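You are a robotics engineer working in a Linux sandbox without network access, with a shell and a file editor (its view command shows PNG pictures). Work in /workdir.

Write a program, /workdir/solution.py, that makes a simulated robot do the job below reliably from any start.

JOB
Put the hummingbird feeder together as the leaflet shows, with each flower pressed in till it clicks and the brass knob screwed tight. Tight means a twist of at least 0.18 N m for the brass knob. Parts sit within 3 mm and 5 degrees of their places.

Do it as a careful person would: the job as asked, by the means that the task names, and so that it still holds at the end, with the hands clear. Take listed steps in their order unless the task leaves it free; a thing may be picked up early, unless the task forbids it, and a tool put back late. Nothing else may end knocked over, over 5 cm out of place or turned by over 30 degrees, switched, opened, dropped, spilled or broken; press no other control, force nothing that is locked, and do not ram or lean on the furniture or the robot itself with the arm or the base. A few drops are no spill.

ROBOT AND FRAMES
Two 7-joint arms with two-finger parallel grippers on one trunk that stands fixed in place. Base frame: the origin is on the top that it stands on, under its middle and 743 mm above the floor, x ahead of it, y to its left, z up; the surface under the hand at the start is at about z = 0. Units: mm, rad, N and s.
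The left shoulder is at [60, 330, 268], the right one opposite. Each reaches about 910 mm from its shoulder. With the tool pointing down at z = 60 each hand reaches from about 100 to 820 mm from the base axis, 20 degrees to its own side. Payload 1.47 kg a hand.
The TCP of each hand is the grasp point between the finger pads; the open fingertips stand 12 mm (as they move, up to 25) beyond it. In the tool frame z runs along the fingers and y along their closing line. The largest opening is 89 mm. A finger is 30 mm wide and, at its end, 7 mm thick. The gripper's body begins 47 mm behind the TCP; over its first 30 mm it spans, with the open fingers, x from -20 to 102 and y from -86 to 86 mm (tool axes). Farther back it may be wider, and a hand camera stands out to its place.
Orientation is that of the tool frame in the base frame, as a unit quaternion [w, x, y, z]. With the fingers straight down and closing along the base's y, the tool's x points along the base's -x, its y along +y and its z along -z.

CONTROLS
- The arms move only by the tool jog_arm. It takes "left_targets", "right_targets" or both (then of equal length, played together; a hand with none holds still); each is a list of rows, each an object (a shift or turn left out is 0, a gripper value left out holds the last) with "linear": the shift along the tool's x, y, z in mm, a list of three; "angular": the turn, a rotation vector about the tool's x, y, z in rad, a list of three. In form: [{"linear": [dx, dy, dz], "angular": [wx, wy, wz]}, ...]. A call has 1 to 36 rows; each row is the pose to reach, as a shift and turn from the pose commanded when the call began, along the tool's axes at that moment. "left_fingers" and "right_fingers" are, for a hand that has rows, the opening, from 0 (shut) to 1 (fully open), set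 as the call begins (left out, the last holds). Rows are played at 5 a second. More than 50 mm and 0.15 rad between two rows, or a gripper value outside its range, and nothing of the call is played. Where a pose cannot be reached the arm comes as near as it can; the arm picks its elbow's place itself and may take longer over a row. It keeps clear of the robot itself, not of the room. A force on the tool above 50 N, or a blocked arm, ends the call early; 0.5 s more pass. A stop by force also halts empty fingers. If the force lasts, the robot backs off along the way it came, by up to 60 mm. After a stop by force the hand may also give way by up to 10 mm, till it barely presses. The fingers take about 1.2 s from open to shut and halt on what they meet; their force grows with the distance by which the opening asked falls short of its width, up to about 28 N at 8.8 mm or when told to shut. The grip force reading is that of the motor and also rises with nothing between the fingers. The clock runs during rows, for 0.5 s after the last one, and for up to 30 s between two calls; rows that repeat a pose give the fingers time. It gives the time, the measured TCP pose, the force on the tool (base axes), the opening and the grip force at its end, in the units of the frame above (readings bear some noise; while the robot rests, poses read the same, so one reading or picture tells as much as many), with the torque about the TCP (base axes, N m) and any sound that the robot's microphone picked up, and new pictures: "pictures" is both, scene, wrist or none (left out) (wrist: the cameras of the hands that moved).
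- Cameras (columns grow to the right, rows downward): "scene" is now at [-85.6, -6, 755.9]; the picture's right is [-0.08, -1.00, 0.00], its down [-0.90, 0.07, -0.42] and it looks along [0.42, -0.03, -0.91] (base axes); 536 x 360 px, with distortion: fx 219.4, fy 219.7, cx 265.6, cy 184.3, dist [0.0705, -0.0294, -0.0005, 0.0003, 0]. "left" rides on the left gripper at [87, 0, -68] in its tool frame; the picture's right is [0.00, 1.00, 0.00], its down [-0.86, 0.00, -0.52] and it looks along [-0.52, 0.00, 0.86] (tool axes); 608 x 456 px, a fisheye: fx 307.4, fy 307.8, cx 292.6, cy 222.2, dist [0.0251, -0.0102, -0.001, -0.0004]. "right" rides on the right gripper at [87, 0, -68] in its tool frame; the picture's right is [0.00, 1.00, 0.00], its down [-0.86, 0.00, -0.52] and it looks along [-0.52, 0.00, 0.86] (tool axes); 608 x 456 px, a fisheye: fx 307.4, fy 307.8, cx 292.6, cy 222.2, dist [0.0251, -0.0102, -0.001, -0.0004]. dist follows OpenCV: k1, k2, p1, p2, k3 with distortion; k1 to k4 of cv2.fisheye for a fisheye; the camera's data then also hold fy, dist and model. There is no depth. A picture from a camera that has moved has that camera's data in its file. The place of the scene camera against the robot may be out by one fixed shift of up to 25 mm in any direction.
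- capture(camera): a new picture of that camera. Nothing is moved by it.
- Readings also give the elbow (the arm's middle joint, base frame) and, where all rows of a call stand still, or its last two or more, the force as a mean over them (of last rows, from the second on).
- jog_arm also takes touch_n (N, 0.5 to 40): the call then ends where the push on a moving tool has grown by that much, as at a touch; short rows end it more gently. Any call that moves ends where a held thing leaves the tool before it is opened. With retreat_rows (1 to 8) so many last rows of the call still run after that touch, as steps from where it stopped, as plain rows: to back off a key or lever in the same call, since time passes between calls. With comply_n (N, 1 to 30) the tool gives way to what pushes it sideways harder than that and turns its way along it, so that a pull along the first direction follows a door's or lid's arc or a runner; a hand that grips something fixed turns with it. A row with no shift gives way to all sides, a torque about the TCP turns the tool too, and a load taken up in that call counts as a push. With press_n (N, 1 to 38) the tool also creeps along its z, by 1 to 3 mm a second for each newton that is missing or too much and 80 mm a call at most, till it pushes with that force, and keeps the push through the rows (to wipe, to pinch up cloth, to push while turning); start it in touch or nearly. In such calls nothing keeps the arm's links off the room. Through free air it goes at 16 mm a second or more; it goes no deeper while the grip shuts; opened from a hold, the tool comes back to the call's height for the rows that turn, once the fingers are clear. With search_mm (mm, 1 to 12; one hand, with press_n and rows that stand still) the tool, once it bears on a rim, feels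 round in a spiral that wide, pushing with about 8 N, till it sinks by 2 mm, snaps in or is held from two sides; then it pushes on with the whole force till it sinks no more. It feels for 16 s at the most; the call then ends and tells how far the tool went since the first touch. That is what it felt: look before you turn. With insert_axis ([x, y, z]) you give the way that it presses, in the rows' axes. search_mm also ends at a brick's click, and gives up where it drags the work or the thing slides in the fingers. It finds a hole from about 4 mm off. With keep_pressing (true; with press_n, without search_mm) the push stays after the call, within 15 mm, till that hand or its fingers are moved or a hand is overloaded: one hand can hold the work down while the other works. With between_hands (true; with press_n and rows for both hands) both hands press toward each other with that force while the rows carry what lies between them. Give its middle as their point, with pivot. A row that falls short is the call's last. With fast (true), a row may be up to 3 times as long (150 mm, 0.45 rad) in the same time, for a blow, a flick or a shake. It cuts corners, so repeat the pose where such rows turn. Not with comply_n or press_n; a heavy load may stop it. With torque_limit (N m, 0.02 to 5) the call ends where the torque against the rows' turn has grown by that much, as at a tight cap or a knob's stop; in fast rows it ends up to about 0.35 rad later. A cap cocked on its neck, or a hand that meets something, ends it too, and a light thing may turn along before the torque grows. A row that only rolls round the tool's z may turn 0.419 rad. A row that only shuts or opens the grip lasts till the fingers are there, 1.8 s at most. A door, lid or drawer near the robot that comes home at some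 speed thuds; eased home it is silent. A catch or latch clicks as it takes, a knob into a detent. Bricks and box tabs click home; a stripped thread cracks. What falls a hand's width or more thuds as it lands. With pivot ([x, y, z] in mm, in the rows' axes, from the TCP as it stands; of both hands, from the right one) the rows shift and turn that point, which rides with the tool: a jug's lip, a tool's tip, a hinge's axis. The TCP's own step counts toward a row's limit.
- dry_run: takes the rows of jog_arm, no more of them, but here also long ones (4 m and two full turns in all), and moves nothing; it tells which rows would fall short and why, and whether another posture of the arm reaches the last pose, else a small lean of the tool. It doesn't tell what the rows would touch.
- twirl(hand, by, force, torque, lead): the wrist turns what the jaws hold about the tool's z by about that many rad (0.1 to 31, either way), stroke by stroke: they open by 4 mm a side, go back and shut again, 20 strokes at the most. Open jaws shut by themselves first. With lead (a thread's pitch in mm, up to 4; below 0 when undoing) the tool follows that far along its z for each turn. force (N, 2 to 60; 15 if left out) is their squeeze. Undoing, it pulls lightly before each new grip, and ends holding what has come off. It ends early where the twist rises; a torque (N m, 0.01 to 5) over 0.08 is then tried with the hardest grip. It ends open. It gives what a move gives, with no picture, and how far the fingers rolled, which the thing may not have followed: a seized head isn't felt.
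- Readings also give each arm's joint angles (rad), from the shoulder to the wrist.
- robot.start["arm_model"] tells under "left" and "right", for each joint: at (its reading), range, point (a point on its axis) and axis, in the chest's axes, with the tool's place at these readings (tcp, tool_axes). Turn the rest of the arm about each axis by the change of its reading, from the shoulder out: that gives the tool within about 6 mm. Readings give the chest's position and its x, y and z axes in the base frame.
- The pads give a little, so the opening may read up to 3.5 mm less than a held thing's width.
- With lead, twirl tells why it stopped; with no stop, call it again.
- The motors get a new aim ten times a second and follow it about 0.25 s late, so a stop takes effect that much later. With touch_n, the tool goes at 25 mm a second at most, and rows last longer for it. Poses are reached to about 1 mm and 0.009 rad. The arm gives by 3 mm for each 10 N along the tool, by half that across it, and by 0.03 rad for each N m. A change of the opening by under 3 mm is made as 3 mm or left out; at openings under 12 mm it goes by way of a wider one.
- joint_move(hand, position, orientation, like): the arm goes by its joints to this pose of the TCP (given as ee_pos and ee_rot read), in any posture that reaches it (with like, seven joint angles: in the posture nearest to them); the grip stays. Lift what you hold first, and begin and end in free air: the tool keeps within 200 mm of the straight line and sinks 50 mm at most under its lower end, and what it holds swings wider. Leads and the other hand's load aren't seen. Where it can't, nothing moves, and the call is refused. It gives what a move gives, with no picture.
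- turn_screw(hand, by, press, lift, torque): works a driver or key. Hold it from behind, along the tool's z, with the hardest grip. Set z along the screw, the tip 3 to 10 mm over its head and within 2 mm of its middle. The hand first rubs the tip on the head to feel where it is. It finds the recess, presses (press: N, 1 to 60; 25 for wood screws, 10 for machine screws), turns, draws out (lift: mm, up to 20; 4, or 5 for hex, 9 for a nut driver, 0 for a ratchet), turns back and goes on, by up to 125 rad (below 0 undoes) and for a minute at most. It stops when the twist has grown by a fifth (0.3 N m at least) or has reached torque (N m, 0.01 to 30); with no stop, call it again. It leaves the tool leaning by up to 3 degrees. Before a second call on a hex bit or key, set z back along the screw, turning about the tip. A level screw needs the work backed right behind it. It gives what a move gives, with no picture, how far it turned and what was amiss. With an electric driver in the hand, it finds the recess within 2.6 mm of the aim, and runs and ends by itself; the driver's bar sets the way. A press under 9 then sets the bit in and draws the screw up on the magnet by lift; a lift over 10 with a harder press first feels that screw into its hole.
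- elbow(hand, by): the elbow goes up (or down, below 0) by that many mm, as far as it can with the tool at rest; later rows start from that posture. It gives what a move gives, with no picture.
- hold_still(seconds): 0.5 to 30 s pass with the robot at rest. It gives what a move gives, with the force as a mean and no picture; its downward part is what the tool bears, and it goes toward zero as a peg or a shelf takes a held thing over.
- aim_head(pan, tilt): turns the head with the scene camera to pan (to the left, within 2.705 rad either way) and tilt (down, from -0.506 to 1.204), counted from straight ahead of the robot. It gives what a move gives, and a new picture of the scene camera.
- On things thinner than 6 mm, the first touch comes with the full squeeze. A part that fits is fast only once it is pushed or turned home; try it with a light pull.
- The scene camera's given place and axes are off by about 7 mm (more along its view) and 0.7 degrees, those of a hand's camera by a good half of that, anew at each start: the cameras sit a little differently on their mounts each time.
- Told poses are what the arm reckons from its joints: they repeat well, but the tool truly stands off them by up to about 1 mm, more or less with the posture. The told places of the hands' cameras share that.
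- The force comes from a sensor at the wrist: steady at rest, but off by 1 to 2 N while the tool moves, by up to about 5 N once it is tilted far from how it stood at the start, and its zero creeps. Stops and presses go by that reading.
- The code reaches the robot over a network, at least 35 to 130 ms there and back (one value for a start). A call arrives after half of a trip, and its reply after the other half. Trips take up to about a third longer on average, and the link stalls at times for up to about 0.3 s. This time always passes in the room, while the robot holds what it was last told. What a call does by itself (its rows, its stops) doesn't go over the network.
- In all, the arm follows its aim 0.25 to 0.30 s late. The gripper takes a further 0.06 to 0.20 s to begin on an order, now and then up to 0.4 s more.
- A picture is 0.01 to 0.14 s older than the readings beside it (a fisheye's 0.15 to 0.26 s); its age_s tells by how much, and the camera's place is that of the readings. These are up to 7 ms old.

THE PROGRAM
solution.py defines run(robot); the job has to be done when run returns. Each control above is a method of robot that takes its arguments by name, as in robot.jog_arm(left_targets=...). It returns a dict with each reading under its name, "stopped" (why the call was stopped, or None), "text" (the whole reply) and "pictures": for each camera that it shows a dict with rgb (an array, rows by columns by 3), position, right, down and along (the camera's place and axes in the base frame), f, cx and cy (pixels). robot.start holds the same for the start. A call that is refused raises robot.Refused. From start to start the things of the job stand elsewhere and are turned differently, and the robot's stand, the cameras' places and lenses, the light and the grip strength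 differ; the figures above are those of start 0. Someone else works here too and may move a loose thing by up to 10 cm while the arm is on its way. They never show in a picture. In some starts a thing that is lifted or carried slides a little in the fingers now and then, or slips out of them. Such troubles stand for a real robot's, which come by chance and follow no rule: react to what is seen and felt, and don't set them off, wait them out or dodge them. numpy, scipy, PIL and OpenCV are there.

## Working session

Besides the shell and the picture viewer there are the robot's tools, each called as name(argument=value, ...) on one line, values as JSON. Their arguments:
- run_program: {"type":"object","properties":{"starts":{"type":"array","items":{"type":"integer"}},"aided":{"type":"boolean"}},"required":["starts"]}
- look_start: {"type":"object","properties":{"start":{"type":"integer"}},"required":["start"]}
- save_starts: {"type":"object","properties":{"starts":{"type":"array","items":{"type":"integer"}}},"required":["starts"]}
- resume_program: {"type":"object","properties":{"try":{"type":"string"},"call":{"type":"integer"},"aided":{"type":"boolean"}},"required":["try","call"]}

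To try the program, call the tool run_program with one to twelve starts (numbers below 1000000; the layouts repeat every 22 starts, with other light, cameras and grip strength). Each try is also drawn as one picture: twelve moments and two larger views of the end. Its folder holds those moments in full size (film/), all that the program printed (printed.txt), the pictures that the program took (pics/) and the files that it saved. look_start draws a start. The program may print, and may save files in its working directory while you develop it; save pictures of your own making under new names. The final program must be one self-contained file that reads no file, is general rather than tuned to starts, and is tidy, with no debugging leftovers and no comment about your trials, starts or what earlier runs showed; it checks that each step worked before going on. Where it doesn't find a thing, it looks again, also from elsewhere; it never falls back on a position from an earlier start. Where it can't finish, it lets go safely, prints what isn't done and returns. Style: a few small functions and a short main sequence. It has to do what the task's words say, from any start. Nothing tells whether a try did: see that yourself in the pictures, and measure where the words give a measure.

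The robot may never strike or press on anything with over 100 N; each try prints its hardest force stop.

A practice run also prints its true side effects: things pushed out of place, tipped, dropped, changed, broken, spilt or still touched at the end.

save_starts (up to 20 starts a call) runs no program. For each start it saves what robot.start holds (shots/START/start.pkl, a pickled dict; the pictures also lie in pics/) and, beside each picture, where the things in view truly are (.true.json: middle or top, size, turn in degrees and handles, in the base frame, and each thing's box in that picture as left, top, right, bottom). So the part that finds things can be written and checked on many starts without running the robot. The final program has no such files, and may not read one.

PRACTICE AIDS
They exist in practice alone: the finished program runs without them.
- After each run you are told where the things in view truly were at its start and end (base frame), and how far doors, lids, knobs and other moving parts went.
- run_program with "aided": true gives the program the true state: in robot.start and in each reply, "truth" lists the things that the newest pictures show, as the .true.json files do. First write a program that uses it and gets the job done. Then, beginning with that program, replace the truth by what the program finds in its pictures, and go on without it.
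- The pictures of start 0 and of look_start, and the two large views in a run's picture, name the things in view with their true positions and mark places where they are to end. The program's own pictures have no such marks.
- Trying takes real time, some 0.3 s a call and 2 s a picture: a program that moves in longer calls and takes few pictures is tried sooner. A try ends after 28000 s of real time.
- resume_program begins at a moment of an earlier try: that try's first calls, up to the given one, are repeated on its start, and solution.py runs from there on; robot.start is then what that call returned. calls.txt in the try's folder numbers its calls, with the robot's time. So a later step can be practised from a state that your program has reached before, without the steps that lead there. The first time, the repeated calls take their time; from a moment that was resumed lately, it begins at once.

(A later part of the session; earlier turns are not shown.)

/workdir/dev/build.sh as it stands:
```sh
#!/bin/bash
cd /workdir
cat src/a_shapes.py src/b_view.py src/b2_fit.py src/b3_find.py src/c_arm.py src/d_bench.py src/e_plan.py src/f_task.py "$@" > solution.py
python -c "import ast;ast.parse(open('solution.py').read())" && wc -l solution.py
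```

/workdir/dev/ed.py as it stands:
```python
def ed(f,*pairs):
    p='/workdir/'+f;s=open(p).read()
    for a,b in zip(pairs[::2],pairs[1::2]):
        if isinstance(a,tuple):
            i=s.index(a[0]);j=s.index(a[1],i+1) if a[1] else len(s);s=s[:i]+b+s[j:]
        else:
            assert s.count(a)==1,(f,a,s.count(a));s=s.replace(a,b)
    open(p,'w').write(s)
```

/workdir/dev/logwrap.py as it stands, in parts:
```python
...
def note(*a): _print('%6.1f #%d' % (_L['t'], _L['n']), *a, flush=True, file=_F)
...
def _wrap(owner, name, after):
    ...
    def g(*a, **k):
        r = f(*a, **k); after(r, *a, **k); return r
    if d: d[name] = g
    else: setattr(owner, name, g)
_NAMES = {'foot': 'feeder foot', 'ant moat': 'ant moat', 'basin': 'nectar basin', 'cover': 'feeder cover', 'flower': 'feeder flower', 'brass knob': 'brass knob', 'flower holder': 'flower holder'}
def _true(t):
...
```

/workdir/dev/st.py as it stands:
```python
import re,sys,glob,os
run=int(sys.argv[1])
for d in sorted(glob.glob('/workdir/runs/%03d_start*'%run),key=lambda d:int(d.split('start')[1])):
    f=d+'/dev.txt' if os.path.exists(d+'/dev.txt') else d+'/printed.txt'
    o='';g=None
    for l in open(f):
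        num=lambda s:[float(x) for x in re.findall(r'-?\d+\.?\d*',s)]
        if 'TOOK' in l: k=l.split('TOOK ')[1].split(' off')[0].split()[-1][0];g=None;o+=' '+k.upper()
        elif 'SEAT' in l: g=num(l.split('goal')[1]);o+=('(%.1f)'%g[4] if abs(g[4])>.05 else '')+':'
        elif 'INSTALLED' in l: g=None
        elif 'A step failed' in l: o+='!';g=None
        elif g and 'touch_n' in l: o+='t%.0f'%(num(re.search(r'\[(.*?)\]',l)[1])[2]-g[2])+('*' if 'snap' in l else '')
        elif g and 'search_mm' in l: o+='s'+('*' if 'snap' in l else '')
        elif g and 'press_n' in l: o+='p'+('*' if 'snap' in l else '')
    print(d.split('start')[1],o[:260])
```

run_program(starts=[0,2,3,4,10,11,12,13,14,16,20,21], aided=true)

```text
start 0: the program ran to its end; ended at 46 s after 29 calls; force stops 0; side effects: none; picture: runs/011_start0/film.png
truly, at the start (base frame, mm): feeder foot middle [149.0, -95.0, 84.0], turned 5.0 degrees; ant moat middle [453.0, 131.0, 17.0], turned 56.0 degrees; nectar basin middle [251.0, 106.0, 17.0], turned 166.0 degrees; feeder cover middle [258.0, -325.0, 17.0], turned -30.0 degrees; feeder flower middle [439.0, 361.0, 13.0], turned 46.0 degrees; feeder flower middle [101.0, 227.0, 13.0], turned -128.0 degrees; feeder flower middle [222.0, 400.0, 13.0], turned 61.0 degrees; feeder flower middle [360.0, 366.0, 13.0], turned -69.0 degrees; feeder flower middle [351.0, -106.0, 13.0], turned -28.0 degrees; feeder flower middle [453.0, 262.0, 13.0], turned 42.0 degrees; brass knob middle [270.0, -538.0, 13.0], turned 104.0 degrees; leaflet middle [523.0, -231.0, 133.0], turned -88.0 degrees; flower holder middle [270.0, 265.0, 9.0], turned -90.0 degrees
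truly, at the end (base frame, mm): feeder foot middle [149.0, -95.0, 84.0], turned 5.0 degrees; ant moat middle [453.0, 131.0, 17.0], turned 56.0 degrees; nectar basin middle [251.0, 106.0, 17.0], turned 166.0 degrees; feeder cover middle [258.0, -325.0, 17.0], turned -30.0 degrees; feeder flower middle [439.0, 361.0, 13.0], turned 46.0 degrees; feeder flower middle [101.0, 227.0, 13.0], turned -128.0 degrees; feeder flower middle [222.0, 400.0, 13.0], turned 61.0 degrees; feeder flower middle [360.0, 366.0, 13.0], turned -69.0 degrees; feeder flower middle [351.0, -106.0, 13.0], turned -28.0 degrees; feeder flower middle [453.0, 262.0, 13.0], turned 42.0 degrees; brass knob middle [270.0, -538.0, 13.0], turned 104.0 degrees; flower holder middle [270.0, 265.0, 9.0], turned -90.0 degrees; leaflet middle [523.0, -231.0, 133.0], turned -88.0 degrees
 '%.2f' % r[1], 'v', [getattr(v, 'no', -1) for v in views], _true(r[0]))
                                                                                                        ~~~~~^^^^^^
  File "solution.py", line 1319, in _true
    c = [x for x in (_L['truth'] or []) if x['name'] == _NAMES[t.kind.name]]
                                                        ~~~~~~^^^^^^^^^^^^^
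KeyError: 'rod'

real 126 s

start 2: the program ran to its end; ended at 45 s after 30 calls; force stops 0; side effects: none; picture: runs/011_start2/film.png
truly, at the start (base frame, mm): feeder foot middle [237.0, -232.0, 84.0], turned -84.0 degrees; ant moat middle [449.0, -157.0, 17.0], turned -167.0 degrees; nectar basin middle [302.0, -47.0, 17.0], turned -85.0 degrees; feeder cover middle [274.0, -485.0, 17.0], turned 89.0 degrees; feeder flower middle [457.0, -75.0, 13.0], turned -109.0 degrees; feeder flower middle [459.0, 4.0, 13.0], turned 44.0 degrees; feeder flower middle [333.0, 209.0, 10.0], turned -1.0 degrees; feeder flower middle [130.0, 114.0, 13.0], turned -29.0 degrees; feeder flower middle [407.0, -262.0, 13.0], turned 131.0 degrees; feeder flower middle [125.0, -20.0, 13.0], turned 127.0 degrees; brass knob middle [243.0, -664.0, 13.0], turned -13.0 degrees; leaflet middle [641.0, -244.0, 133.0], turned -92.0 degrees; flower holder middle [312.0, 137.0, 9.0], turned -94.0 degrees
truly, at the end (base frame, mm): feeder foot middle [237.0, -232.0, 84.0], turned -84.0 degrees; ant moat middle [449.0, -157.0, 17.0], turned -167.0 degrees; nectar basin middle [302.0, -47.0, 17.0], turned -85.0 degrees; feeder cover middle [274.0, -485.0, 17.0], turned 89.0 degrees; feeder flower middle [457.0, -75.0, 13.0], turned -109.0 degrees; feeder flower middle [459.0, 4.0, 13.0], turned 44.0 degrees; feeder flower middle [333.0, 209.0, 10.0], turned -1.0 degrees; feeder flower middle [130.0, 114.0, 13.0], turned -29.0 degrees; feeder flower middle [407.0, -262.0, 13.0], turned 131.0 degrees; feeder flower middle [125.0, -20.0, 13.0], turned 127.0 degrees; brass knob middle [243.0, -664.0, 13.0], turned -13.0 degrees; flower holder middle [312.0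, 137.0, 9.0], turned -94.0 degrees
 '%.2f' % r[1], 'v', [getattr(v, 'no', -1) for v in views], _true(r[0]))
                                                                                                        ~~~~~^^^^^^
  File "solution.py", line 1319, in _true
    c = [x for x in (_L['truth'] or []) if x['name'] == _NAMES[t.kind.name]]
                                                        ~~~~~~^^^^^^^^^^^^^
KeyError: 'rod'

real 110 s

start 3: the program ran to its end; ended at 47 s after 30 calls; force stops 0; side effects: none; picture: runs/011_start3/film.png
truly, at the start (base frame, mm): feeder foot middle [201.0, -184.0, 84.0], turned 171.0 degrees; ant moat middle [348.0, -195.0, 17.0], turned -138.0 degrees; nectar basin middle [285.0, 26.0, 17.0], turned -85.0 degrees; feeder cover middle [350.0, -392.0, 17.0], turned 84.0 degrees; feeder flower middle [457.0, 132.0, 13.0], turned -3.0 degrees; feeder flower middle [309.0, 320.0, 13.0], turned 117.0 degrees; feeder flower middle [111.0, 187.0, 13.0], turned 100.0 degrees; feeder flower middle [571.0, 173.0, 13.0], turned -175.0 degrees; feeder flower middle [143.0, 52.0, 13.0], turned -60.0 degrees; feeder flower middle [482.0, 21.0, 13.0], turned 110.0 degrees; brass knob middle [150.0, -481.0, 13.0], turned -29.0 degrees; leaflet middle [617.0, -111.0, 133.0], turned -89.0 degrees; flower holder middle [320.0, 215.0, 9.0], turned -90.0 degrees
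truly, at the end (base frame, mm): feeder foot middle [201.0, -184.0, 84.0], turned 171.0 degrees; ant moat middle [348.0, -195.0, 17.0], turned -138.0 degrees; nectar basin middle [285.0, 26.0, 17.0], turned -85.0 degrees; feeder cover middle [350.0, -392.0, 17.0], turned 84.0 degrees; feeder flower middle [457.0, 132.0, 13.0], turned -3.0 degrees; feeder flower middle [309.0, 320.0, 13.0], turned 117.0 degrees; feeder flower middle [111.0, 187.0, 13.0], turned 100.0 degrees; feeder flower middle [571.0, 173.0, 13.0], turned -175.0 degrees; feeder flower middle [143.0, 52.0, 13.0], turned -60.0 degrees; feeder flower middle [482.0, 21.0, 13.0], turned 110.0 degrees; brass knob middle [150.0, -481.0, 13.0], turned -29.0 degrees; flower holder middle [320.0, 215.0, 9.0], turned -90.0 degrees
 '%.2f' % r[1], 'v', [getattr(v, 'no', -1) for v in views], _true(r[0]))
                                                                                                        ~~~~~^^^^^^
  File "solution.py", line 1319, in _true
    c = [x for x in (_L['truth'] or []) if x['name'] == _NAMES[t.kind.name]]
                                                        ~~~~~~^^^^^^^^^^^^^
KeyError: 'rod'

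real 129 s

start 4: the program ran to its end; ended at 45 s after 29 calls; force stops 0; side effects: none; picture: runs/011_start4/film.png
truly, at the start (base frame, mm): feeder foot middle [561.0, -96.0, 84.0], turned -84.0 degrees; ant moat middle [506.0, 91.0, 17.0], turned -24.0 degrees; nectar basin middle [346.0, -32.0, 17.0], turned 171.0 degrees; feeder cover middle [764.0, -15.0, 17.0], turned -7.0 degrees; feeder flower middle [289.0, -201.0, 13.0], turned 25.0 degrees; feeder flower middle [345.0, 289.0, 13.0], turned 129.0 degrees; feeder flower middle [105.0, -143.0, 13.0], turned -71.0 degrees; feeder flower middle [241.0, 178.0, 13.0], turned 128.0 degrees; feeder flower middle [82.0, -91.0, 13.0], turned -92.0 degrees; feeder flower middle [118.0, 168.0, 13.0], turned 28.0 degrees; brass knob middle [789.0, -161.0, 13.0], turned -127.0 degrees; leaflet middle [598.0, 283.0, 133.0], turned -1.0 degrees; flower holder middle [185.0, 20.0, 9.0], turned 0.0 degrees
truly, at the end (base frame, mm): feeder foot middle [561.0, -96.0, 84.0], turned -84.0 degrees; ant moat middle [506.0, 91.0, 17.0], turned -24.0 degrees; nectar basin middle [346.0, -32.0, 17.0], turned 171.0 degrees; feeder cover middle [764.0, -15.0, 17.0], turned -7.0 degrees; feeder flower middle [289.0, -201.0, 13.0], turned 25.0 degrees; feeder flower middle [345.0, 289.0, 13.0], turned 129.0 degrees; feeder flower middle [105.0, -143.0, 13.0], turned -71.0 degrees; feeder flower middle [241.0, 178.0, 13.0], turned 128.0 degrees; feeder flower middle [82.0, -91.0, 13.0], turned -92.0 degrees; feeder flower middle [118.0, 168.0, 13.0], turned 28.0 degrees; brass knob middle [789.0, -161.0, 13.0], turned -127.0 degrees; leaflet middle [598.0, 283.0, 133.0], turned -1.0 degrees
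 '%.2f' % r[1], 'v', [getattr(v, 'no', -1) for v in views], _true(r[0]))
                                                                                                        ~~~~~^^^^^^
  File "solution.py", line 1319, in _true
    c = [x for x in (_L['truth'] or []) if x['name'] == _NAMES[t.kind.name]]
                                                        ~~~~~~^^^^^^^^^^^^^
KeyError: 'rod'

real 129 s

start 10: the program ran to its end; ended at 44 s after 28 calls; force stops 0; side effects: none; picture: runs/011_start10/film.png
truly, at the start (base frame, mm): feeder foot middle [265.0, -60.0, 84.0], turned -93.0 degrees; ant moat middle [434.0, 146.0, 17.0], turned 21.0 degrees; nectar basin middle [300.0, 125.0, 17.0], turned -89.0 degrees; feeder cover middle [367.0, -317.0, 17.0], turned 82.0 degrees; feeder flower middle [423.0, 310.0, 10.0], turned 142.0 degrees; feeder flower middle [383.0, 425.0, 13.0], turned -54.0 degrees; feeder flower middle [533.0, 223.0, 13.0], turned 8.0 degrees; feeder flower middle [86.0, -56.0, 13.0], turned 55.0 degrees; feeder flower middle [501.0, 340.0, 13.0], turned 54.0 degrees; feeder flower middle [221.0, 409.0, 13.0], turned -16.0 degrees; brass knob middle [465.0, -478.0, 13.0], turned -133.0 degrees; leaflet middle [599.0, -56.0, 133.0], turned -93.0 degrees; flower holder middle [320.0, 315.0, 9.0], turned -90.0 degrees
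truly, at the end (base frame, mm): feeder foot middle [265.0, -60.0, 84.0], turned -93.0 degrees; ant moat middle [434.0, 146.0, 17.0], turned 21.0 degrees; nectar basin middle [300.0, 125.0, 17.0], turned -89.0 degrees; feeder cover middle [367.0, -317.0, 17.0], turned 82.0 degrees; feeder flower middle [423.0, 310.0, 10.0], turned 142.0 degrees; feeder flower middle [383.0, 425.0, 13.0], turned -54.0 degrees; feeder flower middle [533.0, 223.0, 13.0], turned 8.0 degrees; feeder flower middle [86.0, -56.0, 13.0], turned 55.0 degrees; feeder flower middle [501.0, 340.0, 13.0], turned 54.0 degrees; feeder flower middle [221.0, 409.0, 13.0], turned -16.0 degrees; brass knob middle [465.0, -478.0, 13.0], turned -133.0 degrees; flower holder middle [320.0, 315.0, 9.0], turned -90.0 degrees
 '%.2f' % r[1], 'v', [getattr(v, 'no', -1) for v in views], _true(r[0]))
                                                                                                        ~~~~~^^^^^^
  File "solution.py", line 1319, in _true
    c = [x for x in (_L['truth'] or []) if x['name'] == _NAMES[t.kind.name]]
                                                        ~~~~~~^^^^^^^^^^^^^
KeyError: 'rod'

real 126 s

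start 11: the program ran to its end; ended at 46 s after 29 calls; force stops 0; side effects: none; picture: runs/011_start11/film.png
truly, at the start (base frame, mm): feeder foot middle [257.0, -308.0, 84.0], turned 82.0 degrees; ant moat middle [465.0, -164.0, 17.0], turned -70.0 degrees; nectar basin middle [186.0, -117.0, 17.0], turned 75.0 degrees; feeder cover middle [341.0, -526.0, 17.0], turned 177.0 degrees; feeder flower middle [517.0, 166.0, 13.0], turned -93.0 degrees; feeder flower middle [179.0, 93.0, 13.0], turned 20.0 degrees; feeder flower middle [310.0, 223.0, 13.0], turned 141.0 degrees; feeder flower middle [478.0, -365.0, 13.0], turned -49.0 degrees; feeder flower middle [190.0, 29.0, 13.0], turned 39.0 degrees; feeder flower middle [456.0, 21.0, 13.0], turned -175.0 degrees; brass knob middle [198.0, -508.0, 13.0], turned 119.0 degrees; flower holder middle [323.0, 74.0, 9.0], turned -88.0 degrees; leaflet middle [641.0, -339.0, 133.0], turned -91.0 degrees
truly, at the end (base frame, mm): feeder foot middle [257.0, -308.0, 84.0], turned 82.0 degrees; ant moat middle [465.0, -164.0, 17.0], turned -70.0 degrees; nectar basin middle [186.0, -117.0, 17.0], turned 75.0 degrees; feeder cover middle [341.0, -526.0, 17.0], turned 177.0 degrees; feeder flower middle [517.0, 166.0, 13.0], turned -93.0 degrees; feeder flower middle [179.0, 93.0, 13.0], turned 20.0 degrees; feeder flower middle [310.0, 223.0, 13.0], turned 141.0 degrees; feeder flower middle [478.0, -365.0, 13.0], turned -49.0 degrees; feeder flower middle [190.0, 29.0, 13.0], turned 39.0 degrees; feeder flower middle [456.0, 21.0, 13.0], turned -175.0 degrees; brass knob middle [198.0, -508.0, 13.0], turned 119.0 degrees; leaflet middle [641.0, -339.0, 133.0], turned -91.0 degrees
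 '%.2f' % r[1], 'v', [getattr(v, 'no', -1) for v in views], _true(r[0]))
                                                                                                        ~~~~~^^^^^^
  File "solution.py", line 1319, in _true
    c = [x for x in (_L['truth'] or []) if x['name'] == _NAMES[t.kind.name]]
                                                        ~~~~~~^^^^^^^^^^^^^
KeyError: 'rod'

real 114 s

start 12: the program ran to its end; ended at 45 s after 29 calls; force stops 0; side effects: none; picture: runs/011_start12/film.png
truly, at the start (base frame, mm): feeder foot middle [548.0, -120.0, 84.0], turned 76.0 degrees; ant moat middle [621.0, 96.0, 17.0], turned -95.0 degrees; nectar basin middle [351.0, -91.0, 17.0], turned 179.0 degrees; feeder cover middle [795.0, -116.0, 17.0], turned 172.0 degrees; feeder flower middle [232.0, 270.0, 13.0], turned 138.0 degrees; feeder flower middle [343.0, 152.0, 13.0], turned 169.0 degrees; feeder flower middle [310.0, 34.0, 13.0], turned 121.0 degrees; feeder flower middle [320.0, 86.0, 13.0], turned 80.0 degrees; feeder flower middle [90.0, -58.0, 10.0], turned -94.0 degrees; feeder flower middle [156.0, -150.0, 13.0], turned -36.0 degrees; brass knob middle [574.0, 8.0, 13.0], turned 119.0 degrees; leaflet middle [621.0, 305.0, 133.0], turned -3.0 degrees; flower holder middle [143.0, 44.0, 9.0], turned 7.0 degrees
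truly, at the end (base frame, mm): feeder foot middle [548.0, -120.0, 84.0], turned 76.0 degrees; ant moat middle [621.0, 96.0, 17.0], turned -95.0 degrees; nectar basin middle [351.0, -91.0, 17.0], turned 179.0 degrees; feeder cover middle [795.0, -116.0, 17.0], turned 172.0 degrees; feeder flower middle [232.0, 270.0, 13.0], turned 138.0 degrees; feeder flower middle [343.0, 152.0, 13.0], turned 169.0 degrees; feeder flower middle [310.0, 34.0, 13.0], turned 121.0 degrees; feeder flower middle [320.0, 86.0, 13.0], turned 80.0 degrees; feeder flower middle [90.0, -58.0, 10.0], turned -94.0 degrees; feeder flower middle [156.0, -150.0, 13.0], turned -36.0 degrees; brass knob middle [574.0, 8.0, 13.0], turned 119.0 degrees
 '%.2f' % r[1], 'v', [getattr(v, 'no', -1) for v in views], _true(r[0]))
                                                                                                        ~~~~~^^^^^^
  File "solution.py", line 1319, in _true
    c = [x for x in (_L['truth'] or []) if x['name'] == _NAMES[t.kind.name]]
                                                        ~~~~~~^^^^^^^^^^^^^
KeyError: 'rod'

real 107 s

start 13: the program ran to its end; ended at 46 s after 29 calls; force stops 0; side effects: none; picture: runs/011_start13/film.png
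truly, at the start (base frame, mm): feeder foot middle [247.0, -339.0, 84.0], turned -178.0 degrees; ant moat middle [341.0, -123.0, 17.0], turned 72.0 degrees; nectar basin middle [107.0, -149.0, 17.0], turned 166.0 degrees; feeder cover middle [177.0, -584.0, 17.0], turned 65.0 degrees; feeder flower middle [111.0, 36.0, 13.0], turned -137.0 degrees; feeder flower middle [465.0, -79.0, 13.0], turned 95.0 degrees; feeder flower middle [236.0, 162.0, 13.0], turned -113.0 degrees; feeder flower middle [512.0, 94.0, 13.0], turned 150.0 degrees; feeder flower middle [327.0, -218.0, 13.0], turned -37.0 degrees; feeder flower middle [302.0, -36.0, 13.0], turned -47.0 degrees; brass knob middle [362.0, -746.0, 13.0], turned 134.0 degrees; flower holder middle [320.0, 65.0, 9.0], turned -90.0 degrees
truly, at the end (base frame, mm): feeder foot middle [247.0, -339.0, 84.0], turned -178.0 degrees; ant moat middle [341.0, -123.0, 17.0], turned 72.0 degrees; nectar basin middle [107.0, -149.0, 17.0], turned 166.0 degrees; feeder cover middle [177.0, -584.0, 17.0], turned 65.0 degrees; feeder flower middle [111.0, 36.0, 13.0], turned -137.0 degrees; feeder flower middle [465.0, -79.0, 13.0], turned 95.0 degrees; feeder flower middle [236.0, 162.0, 13.0], turned -113.0 degrees; feeder flower middle [512.0, 94.0, 13.0], turned 150.0 degrees; feeder flower middle [327.0, -218.0, 13.0], turned -37.0 degrees; feeder flower middle [302.0, -36.0, 13.0], turned -47.0 degrees; brass knob middle [362.0, -746.0, 13.0], turned 134.0 degrees; leaflet middle [586.0, -434.0, 133.0], turned -86.0 degrees
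 '%.2f' % r[1], 'v', [getattr(v, 'no', -1) for v in views], _true(r[0]))
                                                                                                        ~~~~~^^^^^^
  File "solution.py", line 1319, in _true
    c = [x for x in (_L['truth'] or []) if x['name'] == _NAMES[t.kind.name]]
                                                        ~~~~~~^^^^^^^^^^^^^
KeyError: 'rod'

real 113 s

start 14: the program ran to its end; ended at 49 s after 29 calls; force stops 0; side effects: none; picture: runs/011_start14/film.png
truly, at the start (base frame, mm): feeder foot middle [232.0, 273.0, 84.0], turned 175.0 degrees; ant moat middle [428.0, 235.0, 17.0], turned -45.0 degrees; nectar basin middle [304.0, 462.0, 17.0], turned -86.0 degrees; feeder cover middle [360.0, 36.0, 17.0], turned -50.0 degrees; feeder flower middle [281.0, 730.0, 13.0], turned -175.0 degrees; feeder flower middle [185.0, 707.0, 13.0], turned 162.0 degrees; feeder flower middle [481.0, 655.0, 13.0], turned 140.0 degrees; feeder flower middle [125.0, 617.0, 13.0], turned -18.0 degrees; feeder flower middle [380.0, 709.0, 13.0], turned -128.0 degrees; feeder flower middle [518.0, 496.0, 13.0], turned -7.0 degrees; brass knob middle [366.0, -167.0, 13.0], turned -9.0 degrees; leaflet middle [644.0, 248.0, 133.0], turned -89.0 degrees; flower holder middle [320.0, 615.0, 9.0], turned -90.0 degrees
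truly, at the end (base frame, mm): feeder foot middle [232.0, 273.0, 84.0], turned 175.0 degrees; ant moat middle [428.0, 235.0, 17.0], turned -45.0 degrees; nectar basin middle [304.0, 462.0, 17.0], turned -86.0 degrees; feeder cover middle [360.0, 36.0, 17.0], turned -50.0 degrees; feeder flower middle [281.0, 730.0, 13.0], turned -175.0 degrees; feeder flower middle [185.0, 707.0, 13.0], turned 162.0 degrees; feeder flower middle [481.0, 655.0, 13.0], turned 140.0 degrees; feeder flower middle [125.0, 617.0, 13.0], turned -18.0 degrees; feeder flower middle [380.0, 709.0, 13.0], turned -128.0 degrees; feeder flower middle [518.0, 496.0, 13.0], turned -7.0 degrees; brass knob middle [366.0, -167.0, 13.0], turned -9.0 degrees; flower holder middle [320.0, 615.0, 9.0], turned -90.0 degrees
 '%.2f' % r[1], 'v', [getattr(v, 'no', -1) for v in views], _true(r[0]))
                                                                                                        ~~~~~^^^^^^
  File "solution.py", line 1319, in _true
    c = [x for x in (_L['truth'] or []) if x['name'] == _NAMES[t.kind.name]]
                                                        ~~~~~~^^^^^^^^^^^^^
KeyError: 'rod'

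real 132 s

start 16: the program ran to its end; ended at 47 s after 28 calls; force stops 0; side effects: none; picture: runs/011_start16/film.png
truly, at the start (base frame, mm): feeder foot middle [198.0, -164.0, 84.0], turned 178.0 degrees; ant moat middle [88.0, 42.0, 17.0], turned -93.0 degrees; nectar basin middle [388.0, -153.0, 17.0], turned -64.0 degrees; feeder cover middle [290.0, -401.0, 17.0], turned -102.0 degrees; feeder flower middle [226.0, -13.0, 13.0], turned 119.0 degrees; feeder flower middle [462.0, 324.0, 13.0], turned -173.0 degrees; feeder flower middle [268.0, 85.0, 13.0], turned -149.0 degrees; feeder flower middle [365.0, 312.0, 13.0], turned -85.0 degrees; feeder flower middle [449.0, 198.0, 13.0], turned 30.0 degrees; feeder flower middle [455.0, 74.0, 13.0], turned 156.0 degrees; brass knob middle [345.0, -575.0, 13.0], turned -19.0 degrees; leaflet middle [621.0, -263.0, 133.0], turned -85.0 degrees; flower holder middle [320.0, 215.0, 9.0], turned -90.0 degrees
truly, at the end (base frame, mm): feeder foot middle [198.0, -164.0, 84.0], turned 178.0 degrees; ant moat middle [88.0, 42.0, 17.0], turned -93.0 degrees; nectar basin middle [388.0, -153.0, 17.0], turned -64.0 degrees; feeder cover middle [290.0, -401.0, 17.0], turned -102.0 degrees; feeder flower middle [226.0, -13.0, 13.0], turned 119.0 degrees; feeder flower middle [462.0, 324.0, 13.0], turned -173.0 degrees; feeder flower middle [268.0, 85.0, 13.0], turned -149.0 degrees; feeder flower middle [365.0, 312.0, 13.0], turned -85.0 degrees; feeder flower middle [449.0, 198.0, 13.0], turned 30.0 degrees; feeder flower middle [455.0, 74.0, 13.0], turned 156.0 degrees; brass knob middle [345.0, -575.0, 13.0], turned -19.0 degrees; flower holder middle [320.0, 215.0, 9.0], turned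 -90.0 degrees; leaflet middle [621.0, -263.0, 133.0], turned -85.0 degrees
 '%.2f' % r[1], 'v', [getattr(v, 'no', -1) for v in views], _true(r[0]))
                                                                                                        ~~~~~^^^^^^
  File "solution.py", line 1319, in _true
    c = [x for x in (_L['truth'] or []) if x['name'] == _NAMES[t.kind.name]]
                                                        ~~~~~~^^^^^^^^^^^^^
KeyError: 'rod'

real 132 s

start 20: the program ran to its end; ended at 49 s after 30 calls; force stops 0; side effects: none; picture: runs/011_start20/film.png
truly, at the start (base frame, mm): feeder foot middle [567.0, -26.0, 84.0], turned -74.0 degrees; ant moat middle [392.0, 118.0, 17.0], turned 133.0 degrees; nectar basin middle [369.0, -73.0, 17.0], turned -86.0 degrees; feeder cover middle [822.0, 60.0, 17.0], turned -27.0 degrees; feeder flower middle [132.0, 179.0, 13.0], turned -78.0 degrees; feeder flower middle [315.0, -179.0, 13.0], turned 2.0 degrees; feeder flower middle [64.0, -149.0, 13.0], turned -112.0 degrees; feeder flower middle [296.0, 148.0, 13.0], turned 26.0 degrees; feeder flower middle [315.0, 43.0, 13.0], turned -113.0 degrees; feeder flower middle [225.0, 171.0, 13.0], turned -25.0 degrees; brass knob middle [596.0, 138.0, 13.0], turned 140.0 degrees; leaflet middle [485.0, 366.0, 133.0], turned 12.0 degrees; flower holder middle [185.0, 20.0, 9.0], turned 0.0 degrees
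truly, at the end (base frame, mm): feeder foot middle [567.0, -26.0, 84.0], turned -74.0 degrees; ant moat middle [392.0, 118.0, 17.0], turned 133.0 degrees; nectar basin middle [369.0, -73.0, 17.0], turned -86.0 degrees; feeder cover middle [822.0, 60.0, 17.0], turned -27.0 degrees; feeder flower middle [132.0, 179.0, 13.0], turned -78.0 degrees; feeder flower middle [315.0, -179.0, 13.0], turned 2.0 degrees; feeder flower middle [64.0, -149.0, 13.0], turned -112.0 degrees; feeder flower middle [296.0, 148.0, 13.0], turned 26.0 degrees; feeder flower middle [315.0, 43.0, 13.0], turned -113.0 degrees; feeder flower middle [225.0, 171.0, 13.0], turned -25.0 degrees; brass knob middle [596.0, 138.0, 13.0], turned 140.0 degrees; leaflet middle [485.0, 366.0, 133.0], turned 12.0 degrees
 '%.2f' % r[1], 'v', [getattr(v, 'no', -1) for v in views], _true(r[0]))
                                                                                                        ~~~~~^^^^^^
  File "solution.py", line 1319, in _true
    c = [x for x in (_L['truth'] or []) if x['name'] == _NAMES[t.kind.name]]
                                                        ~~~~~~^^^^^^^^^^^^^
KeyError: 'rod'

real 129 s

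start 21: the program ran to its end; ended at 47 s after 29 calls; force stops 0; side effects: none; picture: runs/011_start21/film.png
truly, at the start (base frame, mm): feeder foot middle [601.0, -146.0, 84.0], turned -176.0 degrees; ant moat middle [494.0, -1.0, 17.0], turned 0.0 degrees; nectar basin middle [398.0, -143.0, 17.0], turned -98.0 degrees; feeder cover middle [847.0, -50.0, 17.0], turned 86.0 degrees; feeder flower middle [84.0, -70.0, 13.0], turned -88.0 degrees; feeder flower middle [382.0, 170.0, 13.0], turned -166.0 degrees; feeder flower middle [515.0, 67.0, 13.0], turned -125.0 degrees; feeder flower middle [170.0, 213.0, 13.0], turned 65.0 degrees; feeder flower middle [135.0, -86.0, 13.0], turned 19.0 degrees; feeder flower middle [404.0, 93.0, 13.0], turned -120.0 degrees; brass knob middle [828.0, 90.0, 13.0], turned -29.0 degrees; flower holder middle [235.0, -30.0, 9.0], turned 0.0 degrees; leaflet middle [648.0, 276.0, 133.0], turned 1.0 degrees
truly, at the end (base frame, mm): feeder foot middle [601.0, -146.0, 84.0], turned -176.0 degrees; ant moat middle [494.0, -1.0, 17.0], turned 0.0 degrees; nectar basin middle [398.0, -143.0, 17.0], turned -98.0 degrees; feeder cover middle [847.0, -50.0, 17.0], turned 86.0 degrees; feeder flower middle [84.0, -70.0, 13.0], turned -88.0 degrees; feeder flower middle [382.0, 170.0, 13.0], turned -166.0 degrees; feeder flower middle [515.0, 67.0, 13.0], turned -125.0 degrees; feeder flower middle [170.0, 213.0, 13.0], turned 65.0 degrees; feeder flower middle [135.0, -86.0, 13.0], turned 19.0 degrees; feeder flower middle [404.0, 93.0, 13.0], turned -120.0 degrees; brass knob middle [828.0, 90.0, 13.0], turned -29.0 degrees
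 '%.2f' % r[1], 'v', [getattr(v, 'no', -1) for v in views], _true(r[0]))
                                                                                                        ~~~~~^^^^^^
  File "solution.py", line 1319, in _true
    c = [x for x in (_L['truth'] or []) if x['name'] == _NAMES[t.kind.name]]
                                                        ~~~~~~^^^^^^^^^^^^^
KeyError: 'rod'

real 133 s
```

```bash
cd /workdir && cat > /tmp/e.py <<'E'
exec(open('/workdir/dev/ed.py').read())
ed('dev/logwrap.py',"_NAMES = {'foot': 'feeder foot',","_NAMES = {'rod': 'feeder foot', 'foot': 'feeder foot',",
"        r = f(*a, **k); after(r, *a, **k); return r","        r = f(*a, **k)\n        try: after(r, *a, **k)\n        except Exception as e: note('LOG ERROR', name, repr(e))\n        return r")
E
python /tmp/e.py && dev/build.sh dev/logwrap.py && W=170 dev/lg 11 14 1 30; grep -h elbow runs/011_*/dev.txt | cut -c1-200 | head
```

```text
1346 solution.py
 3.6 #1 r 14 [480.6 -195.4 308.3] F [0.3 0.1 0.2] w 88.9 
 6.9 #2 r 13 [435.8 -385.8 305.3] F [0. -0.4 0.] w 88.9 
 10.0 #3 l 12 fingers=1.0 [357.1 597.7 339.7] F [0.7 -0.3 -0.1] w 88.9 
 13.0 #4 l 11 fingers=1.0 [459. 298.5 319.6] F [-0.2 -0.1 -0.2] w 88.9 
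 14.1 #5 elbow {'hand': 'left', 'by': 11.483939521070283} [-72.2, 264.0, 525.9] [-72.0, 297.0, 533.2] None
 17.0 #6 l 11 fingers=1.0 [564.6 86.4 309.7] F [-0.1 0.4 -0.5] w 88.9 
 20.0 #8 l 11 fingers=1.0 [246.1 -35. 304.6] F [0.1 0. -0.1] w 88.9 
 22.3 #10 l 7 fingers=1.0 [407.1 92.8 304.] F [0.2 0.2 0.] w 88.9 
 25.2 #12 l 10 fingers=1.0 [437. 385.9 304.9] F [0.5 -0.1 -0.3] w 88.9 
 28.3 #14 l 11 fingers=1.0 [276.6 408.4 305.1] F [0.2 -0.2 0.] w 88.9 
 29.6 #15 elbow {'hand': 'left', 'by': 25.701881507725943} [-160.0, 206.2, 425.9] [-177.0, 314.0, 447.1] None
 32.5 #17 l 8 [246.9 445. 304.8] F [0.2 0.1 0.2] w 88.9 
 33.8 #18 elbow {'hand': 'left', 'by': 30.836063569153794} [-210.0, 386.0, 380.9] [-191.0, 252.9, 408.9] None
 36.7 #19 r 11 fingers=1.0 [564.9 -86.5 309.3] F [-0.2 -0.6 0.] w 88.9 
 39.8 #21 r 11 fingers=1.0 [246. 35. 305.1] F [0. -0.1 -0.1] w 88.9 
 42.1 #23 r 7 fingers=1.0 [407.1 -92.9 304.4] F [0.1 0. 0.] w 88.9 
 44.9 #25 r 10 fingers=1.0 [435.1 -386.5 304.5] F [0.3 -0.6 -0.2] w 88.9 
 48.0 #27 r 11 fingers=1.0 [276.9 -407.3 304.3] F [0.5 -0.3 -0.2] w 88.9 
 49.2 #28 elbow {'hand': 'right', 'by': 20.33249334978632} [-166.0, -226.1, 432.0] [-176.9, -321.0, 448.1] None
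 49.2 #29 fit foot [231.83 272.61 0. 0.22 0. -0.24] 0.31 v [4, 3, 2] TRUE [232.0, 273.0, 84.0] tilt 0 yaw 175.0
 49.2 #29 fit foot [231.89 272.56 0. -0.24 0. 0.21] 0.31 v [4, 3, 2] TRUE [232.0, 273.0, 84.0] tilt 0 yaw 175.0
 49.2 #29 fit ant moat [245.17 262.41 88. -0.3 0. 0.19] 0.07 v [4, 3, 2] TRUE [428.0, 235.0, 17.0] tilt 0 yaw -45.0
 49.2 #29 Traceback (most recent call last):
 File "solution.py", line 1340, in run
 p = _Proxy(robot); _run(p)
 ~~~~^^^
 File "solution.py", line 1276, in run
 attempt(next_step, bench, robot)
 ~~~~~~~^^^^^^^^^^^^^^^^^^^^^^^^^
 File "solution.py", line 1265, in attempt
   4.7 #2    . elbow {'hand': 'right', 'by': 20.048388210274197} [18.2, -441.3, 540.8] [9.0, -383.0, 556.1] None
  22.7 #12    . elbow {'hand': 'left', 'by': 12.59990189207133} [-96.1, 402.0, 511.0] [-96.0, 364.0, 518.9] None
  26.7 #15    . elbow {'hand': 'left', 'by': 13.42160899358953} [-172.1, 251.9, 437.2] [-178.0, 312.0, 445.9] None
  30.8 #18    . elbow {'hand': 'left', 'by': 32.385889130551334} [-210.1, 388.0, 379.1] [-191.7, 255.2, 407.9] None
  45.4 #28    . elbow {'hand': 'right', 'by': 18.646165881301044} [-167.2, -229.8, 432.0] [-177.2, -307.9, 446.0] None
  21.2 #11    . elbow {'hand': 'left', 'by': 12.668537872630338} [-97.0, 405.0, 509.8] [-97.1, 365.0, 518.2] None
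  25.1 #14    . elbow {'hand': 'left', 'by': 11.850394139148193} [-172.0, 255.0, 438.1] [-177.1, 303.1, 446.0] None
  29.1 #17    . elbow {'hand': 'left', 'by': 29.11785372904734} [-210.1, 375.1, 384.0] [-193.1, 261.1, 408.0] None
  43.9 #27    . elbow {'hand': 'right', 'by': 23.631649986734715} [-163.0, -213.9, 426.9] [-177.0, -306.1, 447.1] None
   5.8 #3    . elbow {'hand': 'right', 'by': 31.46842509599219} [-30.8, -461.0, 519.1] [-38.2, -366.9, 546.9] None
```

run_program(starts=[2,11,12,21], aided=true)

```text
start 2: the program ran to its end; ended at 1156 s after 527 calls; force stops 0; side effects: none; picture: runs/012_start2/film.png
truly, at the start (base frame, mm): feeder foot middle [237.0, -232.0, 84.0], turned -84.0 degrees; ant moat middle [449.0, -157.0, 17.0], turned -167.0 degrees; nectar basin middle [302.0, -47.0, 17.0], turned -85.0 degrees; feeder cover middle [274.0, -485.0, 17.0], turned 89.0 degrees; feeder flower middle [457.0, -75.0, 13.0], turned -109.0 degrees; feeder flower middle [459.0, 4.0, 13.0], turned 44.0 degrees; feeder flower middle [333.0, 209.0, 10.0], turned -1.0 degrees; feeder flower middle [130.0, 114.0, 13.0], turned -29.0 degrees; feeder flower middle [407.0, -262.0, 13.0], turned 131.0 degrees; feeder flower middle [125.0, -20.0, 13.0], turned 127.0 degrees; brass knob middle [243.0, -664.0, 13.0], turned -13.0 degrees; leaflet middle [641.0, -244.0, 133.0], turned -92.0 degrees; flower holder middle [312.0, 137.0, 9.0], turned -94.0 degrees
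truly, at the end (base frame, mm): feeder foot middle [236.0, -228.0, 84.0], turned -84.0 degrees; nectar basin middle [237.0, -228.0, 109.0], turned -118.0 degrees; feeder cover middle [237.0, -228.0, 137.0], turned 160.0 degrees; feeder flower middle [199.0, -260.0, 134.0], turned -106.0 degrees; feeder flower middle [275.0, -196.0, 134.0], turned 11.0 degrees; feeder flower middle [190.0, -211.0, 134.0], turned -167.0 degrees; feeder flower middle [246.0, -277.0, 134.0], turned -170.0 degrees; feeder flower middle [228.0, -179.0, 134.0], turned 125.0 degrees; feeder flower middle [284.0, -245.0, 134.0], turned 106.0 degrees; brass knob middle [236.0, -228.0, 167.0], turned -76.0 degrees; leaflet middle [641.0, -244.0, 133.0], turned -92.0 degrees; flower holder middle [312.0, 137.0, 9.0], turned -94.0 degrees
155: A step failed: the ant moat did not go into its seat.
301: A step failed: the ant moat did not go into its seat.
448: A step failed: the ant moat did not go into its seat.
844: A step failed: the flower is not home.
 by=25, force=25, torque=0.25, lead=1.25)
                  ~~~~~~~~~~~~~~~^^^^^^^^^^^^^^^^^^^^^^^^^^^^^^^^^^^^^^^^^^^^^^^^^^^^^^^^
  File "solution.py", line 1295, in call
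    if _L['t'] > 1100 or _L['n'] > 900 or time.time() - _T0 > 3000: raise RuntimeError('time guard')
                                                                    ^^^^^^^^^^^^^^^^^^^^^^^^^^^^^^^^
RuntimeError: time guard

real 2435 s

start 11: the program ran to its end; ended at 811 s after 394 calls; force stops 0; side effects: none; picture: runs/012_start11/film.png
truly, at the start (base frame, mm): feeder foot middle [257.0, -308.0, 84.0], turned 82.0 degrees; ant moat middle [465.0, -164.0, 17.0], turned -70.0 degrees; nectar basin middle [186.0, -117.0, 17.0], turned 75.0 degrees; feeder cover middle [341.0, -526.0, 17.0], turned 177.0 degrees; feeder flower middle [517.0, 166.0, 13.0], turned -93.0 degrees; feeder flower middle [179.0, 93.0, 13.0], turned 20.0 degrees; feeder flower middle [310.0, 223.0, 13.0], turned 141.0 degrees; feeder flower middle [478.0, -365.0, 13.0], turned -49.0 degrees; feeder flower middle [190.0, 29.0, 13.0], turned 39.0 degrees; feeder flower middle [456.0, 21.0, 13.0], turned -175.0 degrees; brass knob middle [198.0, -508.0, 13.0], turned 119.0 degrees; flower holder middle [323.0, 74.0, 9.0], turned -88.0 degrees; leaflet middle [641.0, -339.0, 133.0], turned -91.0 degrees
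truly, at the end (base frame, mm): feeder foot middle [256.0, -307.0, 84.0], turned 82.0 degrees; nectar basin middle [256.0, -307.0, 109.0], turned 22.0 degrees; feeder cover middle [256.0, -307.0, 137.0], turned -148.0 degrees; feeder flower middle [298.0, -280.0, 134.0], turned -133.0 degrees; feeder flower middle [212.0, -284.0, 134.0], turned -14.0 degrees; feeder flower middle [214.0, -334.0, 134.0], turned 90.0 degrees; feeder flower middle [300.0, -330.0, 134.0], turned -8.0 degrees; feeder flower middle [254.0, -257.0, 134.0], turned 41.0 degrees; feeder flower middle [258.0, -357.0, 134.0], turned 108.0 degrees; brass knob middle [256.0, -307.0, 166.0], turned 146.0 degrees; flower holder middle [323.0, 74.0, 9.0], turned -88.0 degrees
511: A step failed: the flower is not where it was.
810: Done.
real 1731 s

start 12: the program ran to its end; ended at 646 s after 277 calls; force stops 1, the hardest at 65 N; side effects: feeder moat is still touched; picture: runs/012_start12/film.png
truly, at the start (base frame, mm): feeder foot middle [548.0, -120.0, 84.0], turned 76.0 degrees; ant moat middle [621.0, 96.0, 17.0], turned -95.0 degrees; nectar basin middle [351.0, -91.0, 17.0], turned 179.0 degrees; feeder cover middle [795.0, -116.0, 17.0], turned 172.0 degrees; feeder flower middle [232.0, 270.0, 13.0], turned 138.0 degrees; feeder flower middle [343.0, 152.0, 13.0], turned 169.0 degrees; feeder flower middle [310.0, 34.0, 13.0], turned 121.0 degrees; feeder flower middle [320.0, 86.0, 13.0], turned 80.0 degrees; feeder flower middle [90.0, -58.0, 10.0], turned -94.0 degrees; feeder flower middle [156.0, -150.0, 13.0], turned -36.0 degrees; brass knob middle [574.0, 8.0, 13.0], turned 119.0 degrees; leaflet middle [621.0, 305.0, 133.0], turned -3.0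 degrees; flower holder middle [143.0, 44.0, 9.0], turned 7.0 degrees
truly, at the end (base frame, mm): feeder foot middle [548.0, -121.0, 84.0], turned 77.0 degrees; ant moat middle [548.0, -121.0, 201.0], turned -89.0 degrees; nectar basin middle [351.0, -91.0, 17.0], turned 179.0 degrees; feeder cover middle [798.0, -119.0, 17.0], turned 172.0 degrees; feeder flower middle [232.0, 270.0, 13.0], turned 138.0 degrees; feeder flower middle [343.0, 152.0, 13.0], turned 169.0 degrees; feeder flower middle [310.0, 34.0, 13.0], turned 121.0 degrees; feeder flower middle [320.0, 86.0, 13.0], turned 80.0 degrees; feeder flower middle [90.0, -58.0, 10.0], turned -94.0 degrees; feeder flower middle [156.0, -150.0, 13.0], turned -36.0 degrees; brass knob middle [604.0, -50.0, 13.0], turned 116.0 degrees; leaflet middle [682.0, 132.0, 133.0], turned 2.0 degrees
90: A step failed: the fingers missed the ant moat.
163: A step failed: stopped in row 8 (left hand): the force on the tool passed its limit at 65 N (the readings are 
278: A step failed: the ant moat is not where it was.
360: A step failed: the ant moat is not where it was.
496: A step failed: the ant moat did not go into its seat.
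646: A step failed: the ant moat did not go into its seat.
tempt(next_step, bench, robot)
    ~~~~~~~^^^^^^^^^^^^^^^^^^^^^^^^^
  File "solution.py", line 1267, in attempt
    print(f"A step failed: {trouble}.")
    ~~~~~^^^^^^^^^^^^^^^^^^^^^^^^^^^^^^
  File "solution.py", line 1289, in print
    if len(_troubles) > 5: raise RuntimeError('too many troubles')
                           ^^^^^^^^^^^^^^^^^^^^^^^^^^^^^^^^^^^^^^^
RuntimeError: too many troubles

real 1295 s

start 21: the program ran to its end; ended at 1103 s after 456 calls; force stops 0; side effects: none; picture: runs/012_start21/film.png
truly, at the start (base frame, mm): feeder foot middle [601.0, -146.0, 84.0], turned -176.0 degrees; ant moat middle [494.0, -1.0, 17.0], turned 0.0 degrees; nectar basin middle [398.0, -143.0, 17.0], turned -98.0 degrees; feeder cover middle [847.0, -50.0, 17.0], turned 86.0 degrees; feeder flower middle [84.0, -70.0, 13.0], turned -88.0 degrees; feeder flower middle [382.0, 170.0, 13.0], turned -166.0 degrees; feeder flower middle [515.0, 67.0, 13.0], turned -125.0 degrees; feeder flower middle [170.0, 213.0, 13.0], turned 65.0 degrees; feeder flower middle [135.0, -86.0, 13.0], turned 19.0 degrees; feeder flower middle [404.0, 93.0, 13.0], turned -120.0 degrees; brass knob middle [828.0, 90.0, 13.0], turned -29.0 degrees; flower holder middle [235.0, -30.0, 9.0], turned 0.0 degrees; leaflet middle [648.0, 276.0, 133.0], turned 1.0 degrees
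truly, at the end (base frame, mm): feeder foot middle [601.0, -146.0, 84.0], turned -176.0 degrees; nectar basin middle [601.0, -147.0, 109.0], turned -104.0 degrees; feeder cover middle [601.0, -146.0, 137.0], turned 115.0 degrees; feeder flower middle [84.0, -70.0, 13.0], turned -88.0 degrees; feeder flower middle [630.0, -106.0, 134.0], turned 146.0 degrees; feeder flower middle [551.0, -142.0, 134.0], turned -157.0 degrees; feeder flower middle [170.0, 213.0, 13.0], turned 65.0 degrees; feeder flower middle [135.0, -86.0, 13.0], turned 19.0 degrees; feeder flower middle [622.0, -192.0, 134.0], turned 134.0 degrees; brass knob middle [828.0, 90.0, 13.0], turned -29.0 degrees; flower holder middle [235.0, -30.0, 9.0], turned 0.0 degrees
140: A step failed: the ant moat did not go into its seat.
280: A step failed: the ant moat did not go into its seat.
430: A step failed: the ant moat did not go into its seat.
584: A step failed: the ant moat did not go into its seat.
903: A step failed: the flower did not go into its seat.
rst + 36]), **fingers, **options)
                   ~~~~~~~~~~~~~~~~~~^^^^^^^^^^^^^^^^^^^^^^^^^^^^^^^^^^^^^^^^^^^^^^^^^^^^^^^^^^^^
  File "solution.py", line 1295, in call
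    if _L['t'] > 1100 or _L['n'] > 900 or time.time() - _T0 > 3000: raise RuntimeError('time guard')
                                                                    ^^^^^^^^^^^^^^^^^^^^^^^^^^^^^^^^
RuntimeError: time guard

real 2248 s
```

```bash
cd /workdir && python dev/st.py 12; n=$(grep -n "PLAN ant" runs/012_start2/dev.txt | head -1 | cut -d: -f1); W=230 dev/lg 12 2 $n $((n+42))
```

```text
2  M:t97st126:t50t48st120! M:t96st126:t96st126! M:t105st128:t96st125! M:t96st126:t52t16 B:t68s C:t42s F:t1t16p* F:t9st16p* F:t5st15pp* F:t2t16pp*! F:t9st16p* F(0.8):t2t17p* K:t8
11  M:t109st126:t88s B:t62s C:t41s F:t2t16p* F:t1t16p* F:t1t16p* F:t9st16p* F F(-0.3):t2t15p* F! F(0.8):t1t17p* K:t14s
12 !! M!! M:t96st127:t96st125! M:t96st128:t95st126!!
21  M:t110st125:t95st126! M:t110st127:t110st127! M:t110st126:t106st127! M:t110st126:t51t47st122! M:t110st126:t64s B:t76s C(0.7):t42s F:t9st16p* F:t9st58:t8st57! F:t9st58:t9st16p* F:t1t16p*
 79.4 #38 PLAN ant moat [449.39 -156.05 30. 0.08 0. -0.12] left [622.79 -0.9 48.24 0. 0.] off [0. 0. 18.24] -> [588.91 -1.27 106.24 -0.5 0.] 
 83.0 #39 l 12 fingers=0.37 [487.7 226.1 203.3] F [-0.2 0. 0.] w 32.1 
 86.0 #40 l 12 fingers=0.37 [448.6 -155.5 117.1] F [-0.2 0.2 0.] w 32.1 
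 86.0 #41 fit ant moat [448.89 -156.26 30. 0.02 0. 0.33] 0.58 v [10] TRUE [449.0, -157.0, 17.0] tilt 0 yaw -167.0
 87.4 #42 l 2 [448.7 -156.1 98.5] F [-0.2 0.1 0.2] w 32.1 
 90.6 #43 l 13 touch_n=4 [448.5 -156.1 47.6] F [-0.1 0. 0.1] w 32.1 
 91.9 #44 l 1 fingers=0.0 [448.6 -156.2 47.8] F [-0.2 0.1 0.3] w 20.4 
 91.9 #44 TOOK ant moat off [0.22 0. 17.8]
 94.1 #45 l 8 [403.7 -179.4 231.] F [-0.3 0.1 -0.5] w 20.4 
 96.2 #46 l 7 [286.7 -220.3 232.4] F [-0.2 0.1 -0.4] w 20.4 
 96.2 #47 fit foot [236.94 -230.85 0. -0.15 0. 0.12] 0.40 v [11] TRUE [237.0, -232.0, 84.0] tilt 0 yaw -84.0
 96.2 #47 fit ant moat [241. -239.52 88. -0.03 0. -0.3] 0.08 v [11] TRUE [286.0, -222.0, 202.0] tilt 0 yaw 146.0
 96.2 #47 fit rod [237.02 -230.9 128. 0. 0. 0.05] 0.54 v [11] TRUE [237.0, -232.0, 84.0] tilt 0 yaw -84.0
 96.2 #47 SEAT goal [237.06 -230.69 105.8 -1.77 0.]
 98.0 #48 l 3 [236.6 -230.7 232.8] F [-0.2 0.1 -0.4] w 20.4 
 99.0 #49 l 2 [237.7 -230.8 227.2] F [-0.3 0.2 -0.5] w 20.4 
 102.6 #50 l 36 touch_n=3 [237.1 -230.4 202.3] F [-0.2 -0.2 0.7] w 20.4 STOP15 touch 
 112.8 #51 l 2 press_n=10 search_mm=4 [237. -230.4 122.2] F [-0.3 0.1 -0.2] w 20.4 went: [-0.4, 0.1, -80.1]
 118.0 #52 l 23 touch_n=10 [237.3 -230.8 232.2] F [-0.3 0.4 -0.3] w 20.4 
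 119.4 #53 l 4 [286.7 -218.9 232.2] F [-0.4 0.3 -0.3] w 20.4 
 119.4 #54 fit foot [236.98 -230.76 0. -0.08 0. 0.07] 0.39 v [12] TRUE [237.0, -232.0, 84.0] tilt 0 yaw -84.0
 119.4 #54 fit ant moat [241.38 -239.6 88. -0.26 0. 0.15] 0.09 v [12] TRUE [286.0, -220.0, 201.0] tilt 1 yaw 146.0
 119.4 #54 fit rod [236.89 -230.96 128. -0.09 0. 0.43] 0.52 v [12] TRUE [237.0, -232.0, 84.0] tilt 0 yaw -84.0
 119.4 #54 SEAT goal [236.93 -230.75 105.8 -1.77 0.]
 121.5 #55 l 3 [237.1 -230.8 232.3] F [-0.3 0.3 -0.2] w 20.4 
 122.5 #56 l 2 [237.3 -230.9 227.5] F [-0.3 0.3 -0.2] w 20.4 
 130.2 #57 l 36 touch_n=3 [236.9 -230.7 155.4] F [-0.2 0. -0.4] w 20.4 
 131.5 #58 l 20 touch_n=3 [236.8 -230.5 153.7] F [-0.5 0.8 -0.1] w 20.4 STOP4 touch 
 150.5 #59 l 2 press_n=10 search_mm=7 [236.5 -225.2 121.9] F [0. 7.9 12.6] w 20.4 went: [-0.2, 5.4, -0.1]
 155.7 #60 l 23 touch_n=10 [236.2 -225.5 225.5] F [-0.3 0.1 -0.2] w 20.4 
 155.7 #60 A step failed: the ant moat did not go into its seat.
 158.0 #61 l 8 [423.1 -169.7 229.9] F [-0.5 0.1 0.1] w 20.4 
 160.2 #62 l 8 [447.9 -155.9 87.3] F [-0.3 0.2 -0.3] w 20.4 
 162.4 #63 l 8 touch_n=3 [448.5 -156.6 56.3] F [-0.1 0.3 -0.2] w 20.4 
 164.5 #64 l 8 touch_n=3 [449.4 -156. 49.] F [-0.4 0.3 0.9] w 20.4 STOP8 touch 
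 165.8 #65 l 1 fingers=0.34 [449.2 -156.2 49.] F [-0.1 0.2 0.3] w 30.8 
 167.0 #66 l 3 [449. -155.1 118.6] F [-0.2 0.1 0.3] w 30.8 
 169.8 #67 l 11 fingers=1.0 [588.7 141.3 311.2] F [-0.2 0.1 0.4] w 88.8 
 172.7 #69 l 11 fingers=1.0 [284.4 -12.5 305.5] F [-0.3 0. 0.4] w 88.8 
 174.8 #71 l 7 fingers=1.0 [430.3 132. 304.2] F [-0.3 0. 0.4] w 88.8 
 177.5 #73 l 10 fingers=1.0 [427.1 427.7 304.5] F [0. 0.1 0.5] w 88.8 
 180.4 #75 l 11 fingers=1.0 [266.2 431.8 304.5] F [-0.3 0.2 0.5] w 88.8 
 181.4 #76 elbow {'hand': 'left', 'by': 11.095382349533281} [-147.8, 172.0, 409.9] [-168.9, 211.9, 417.1] None
```

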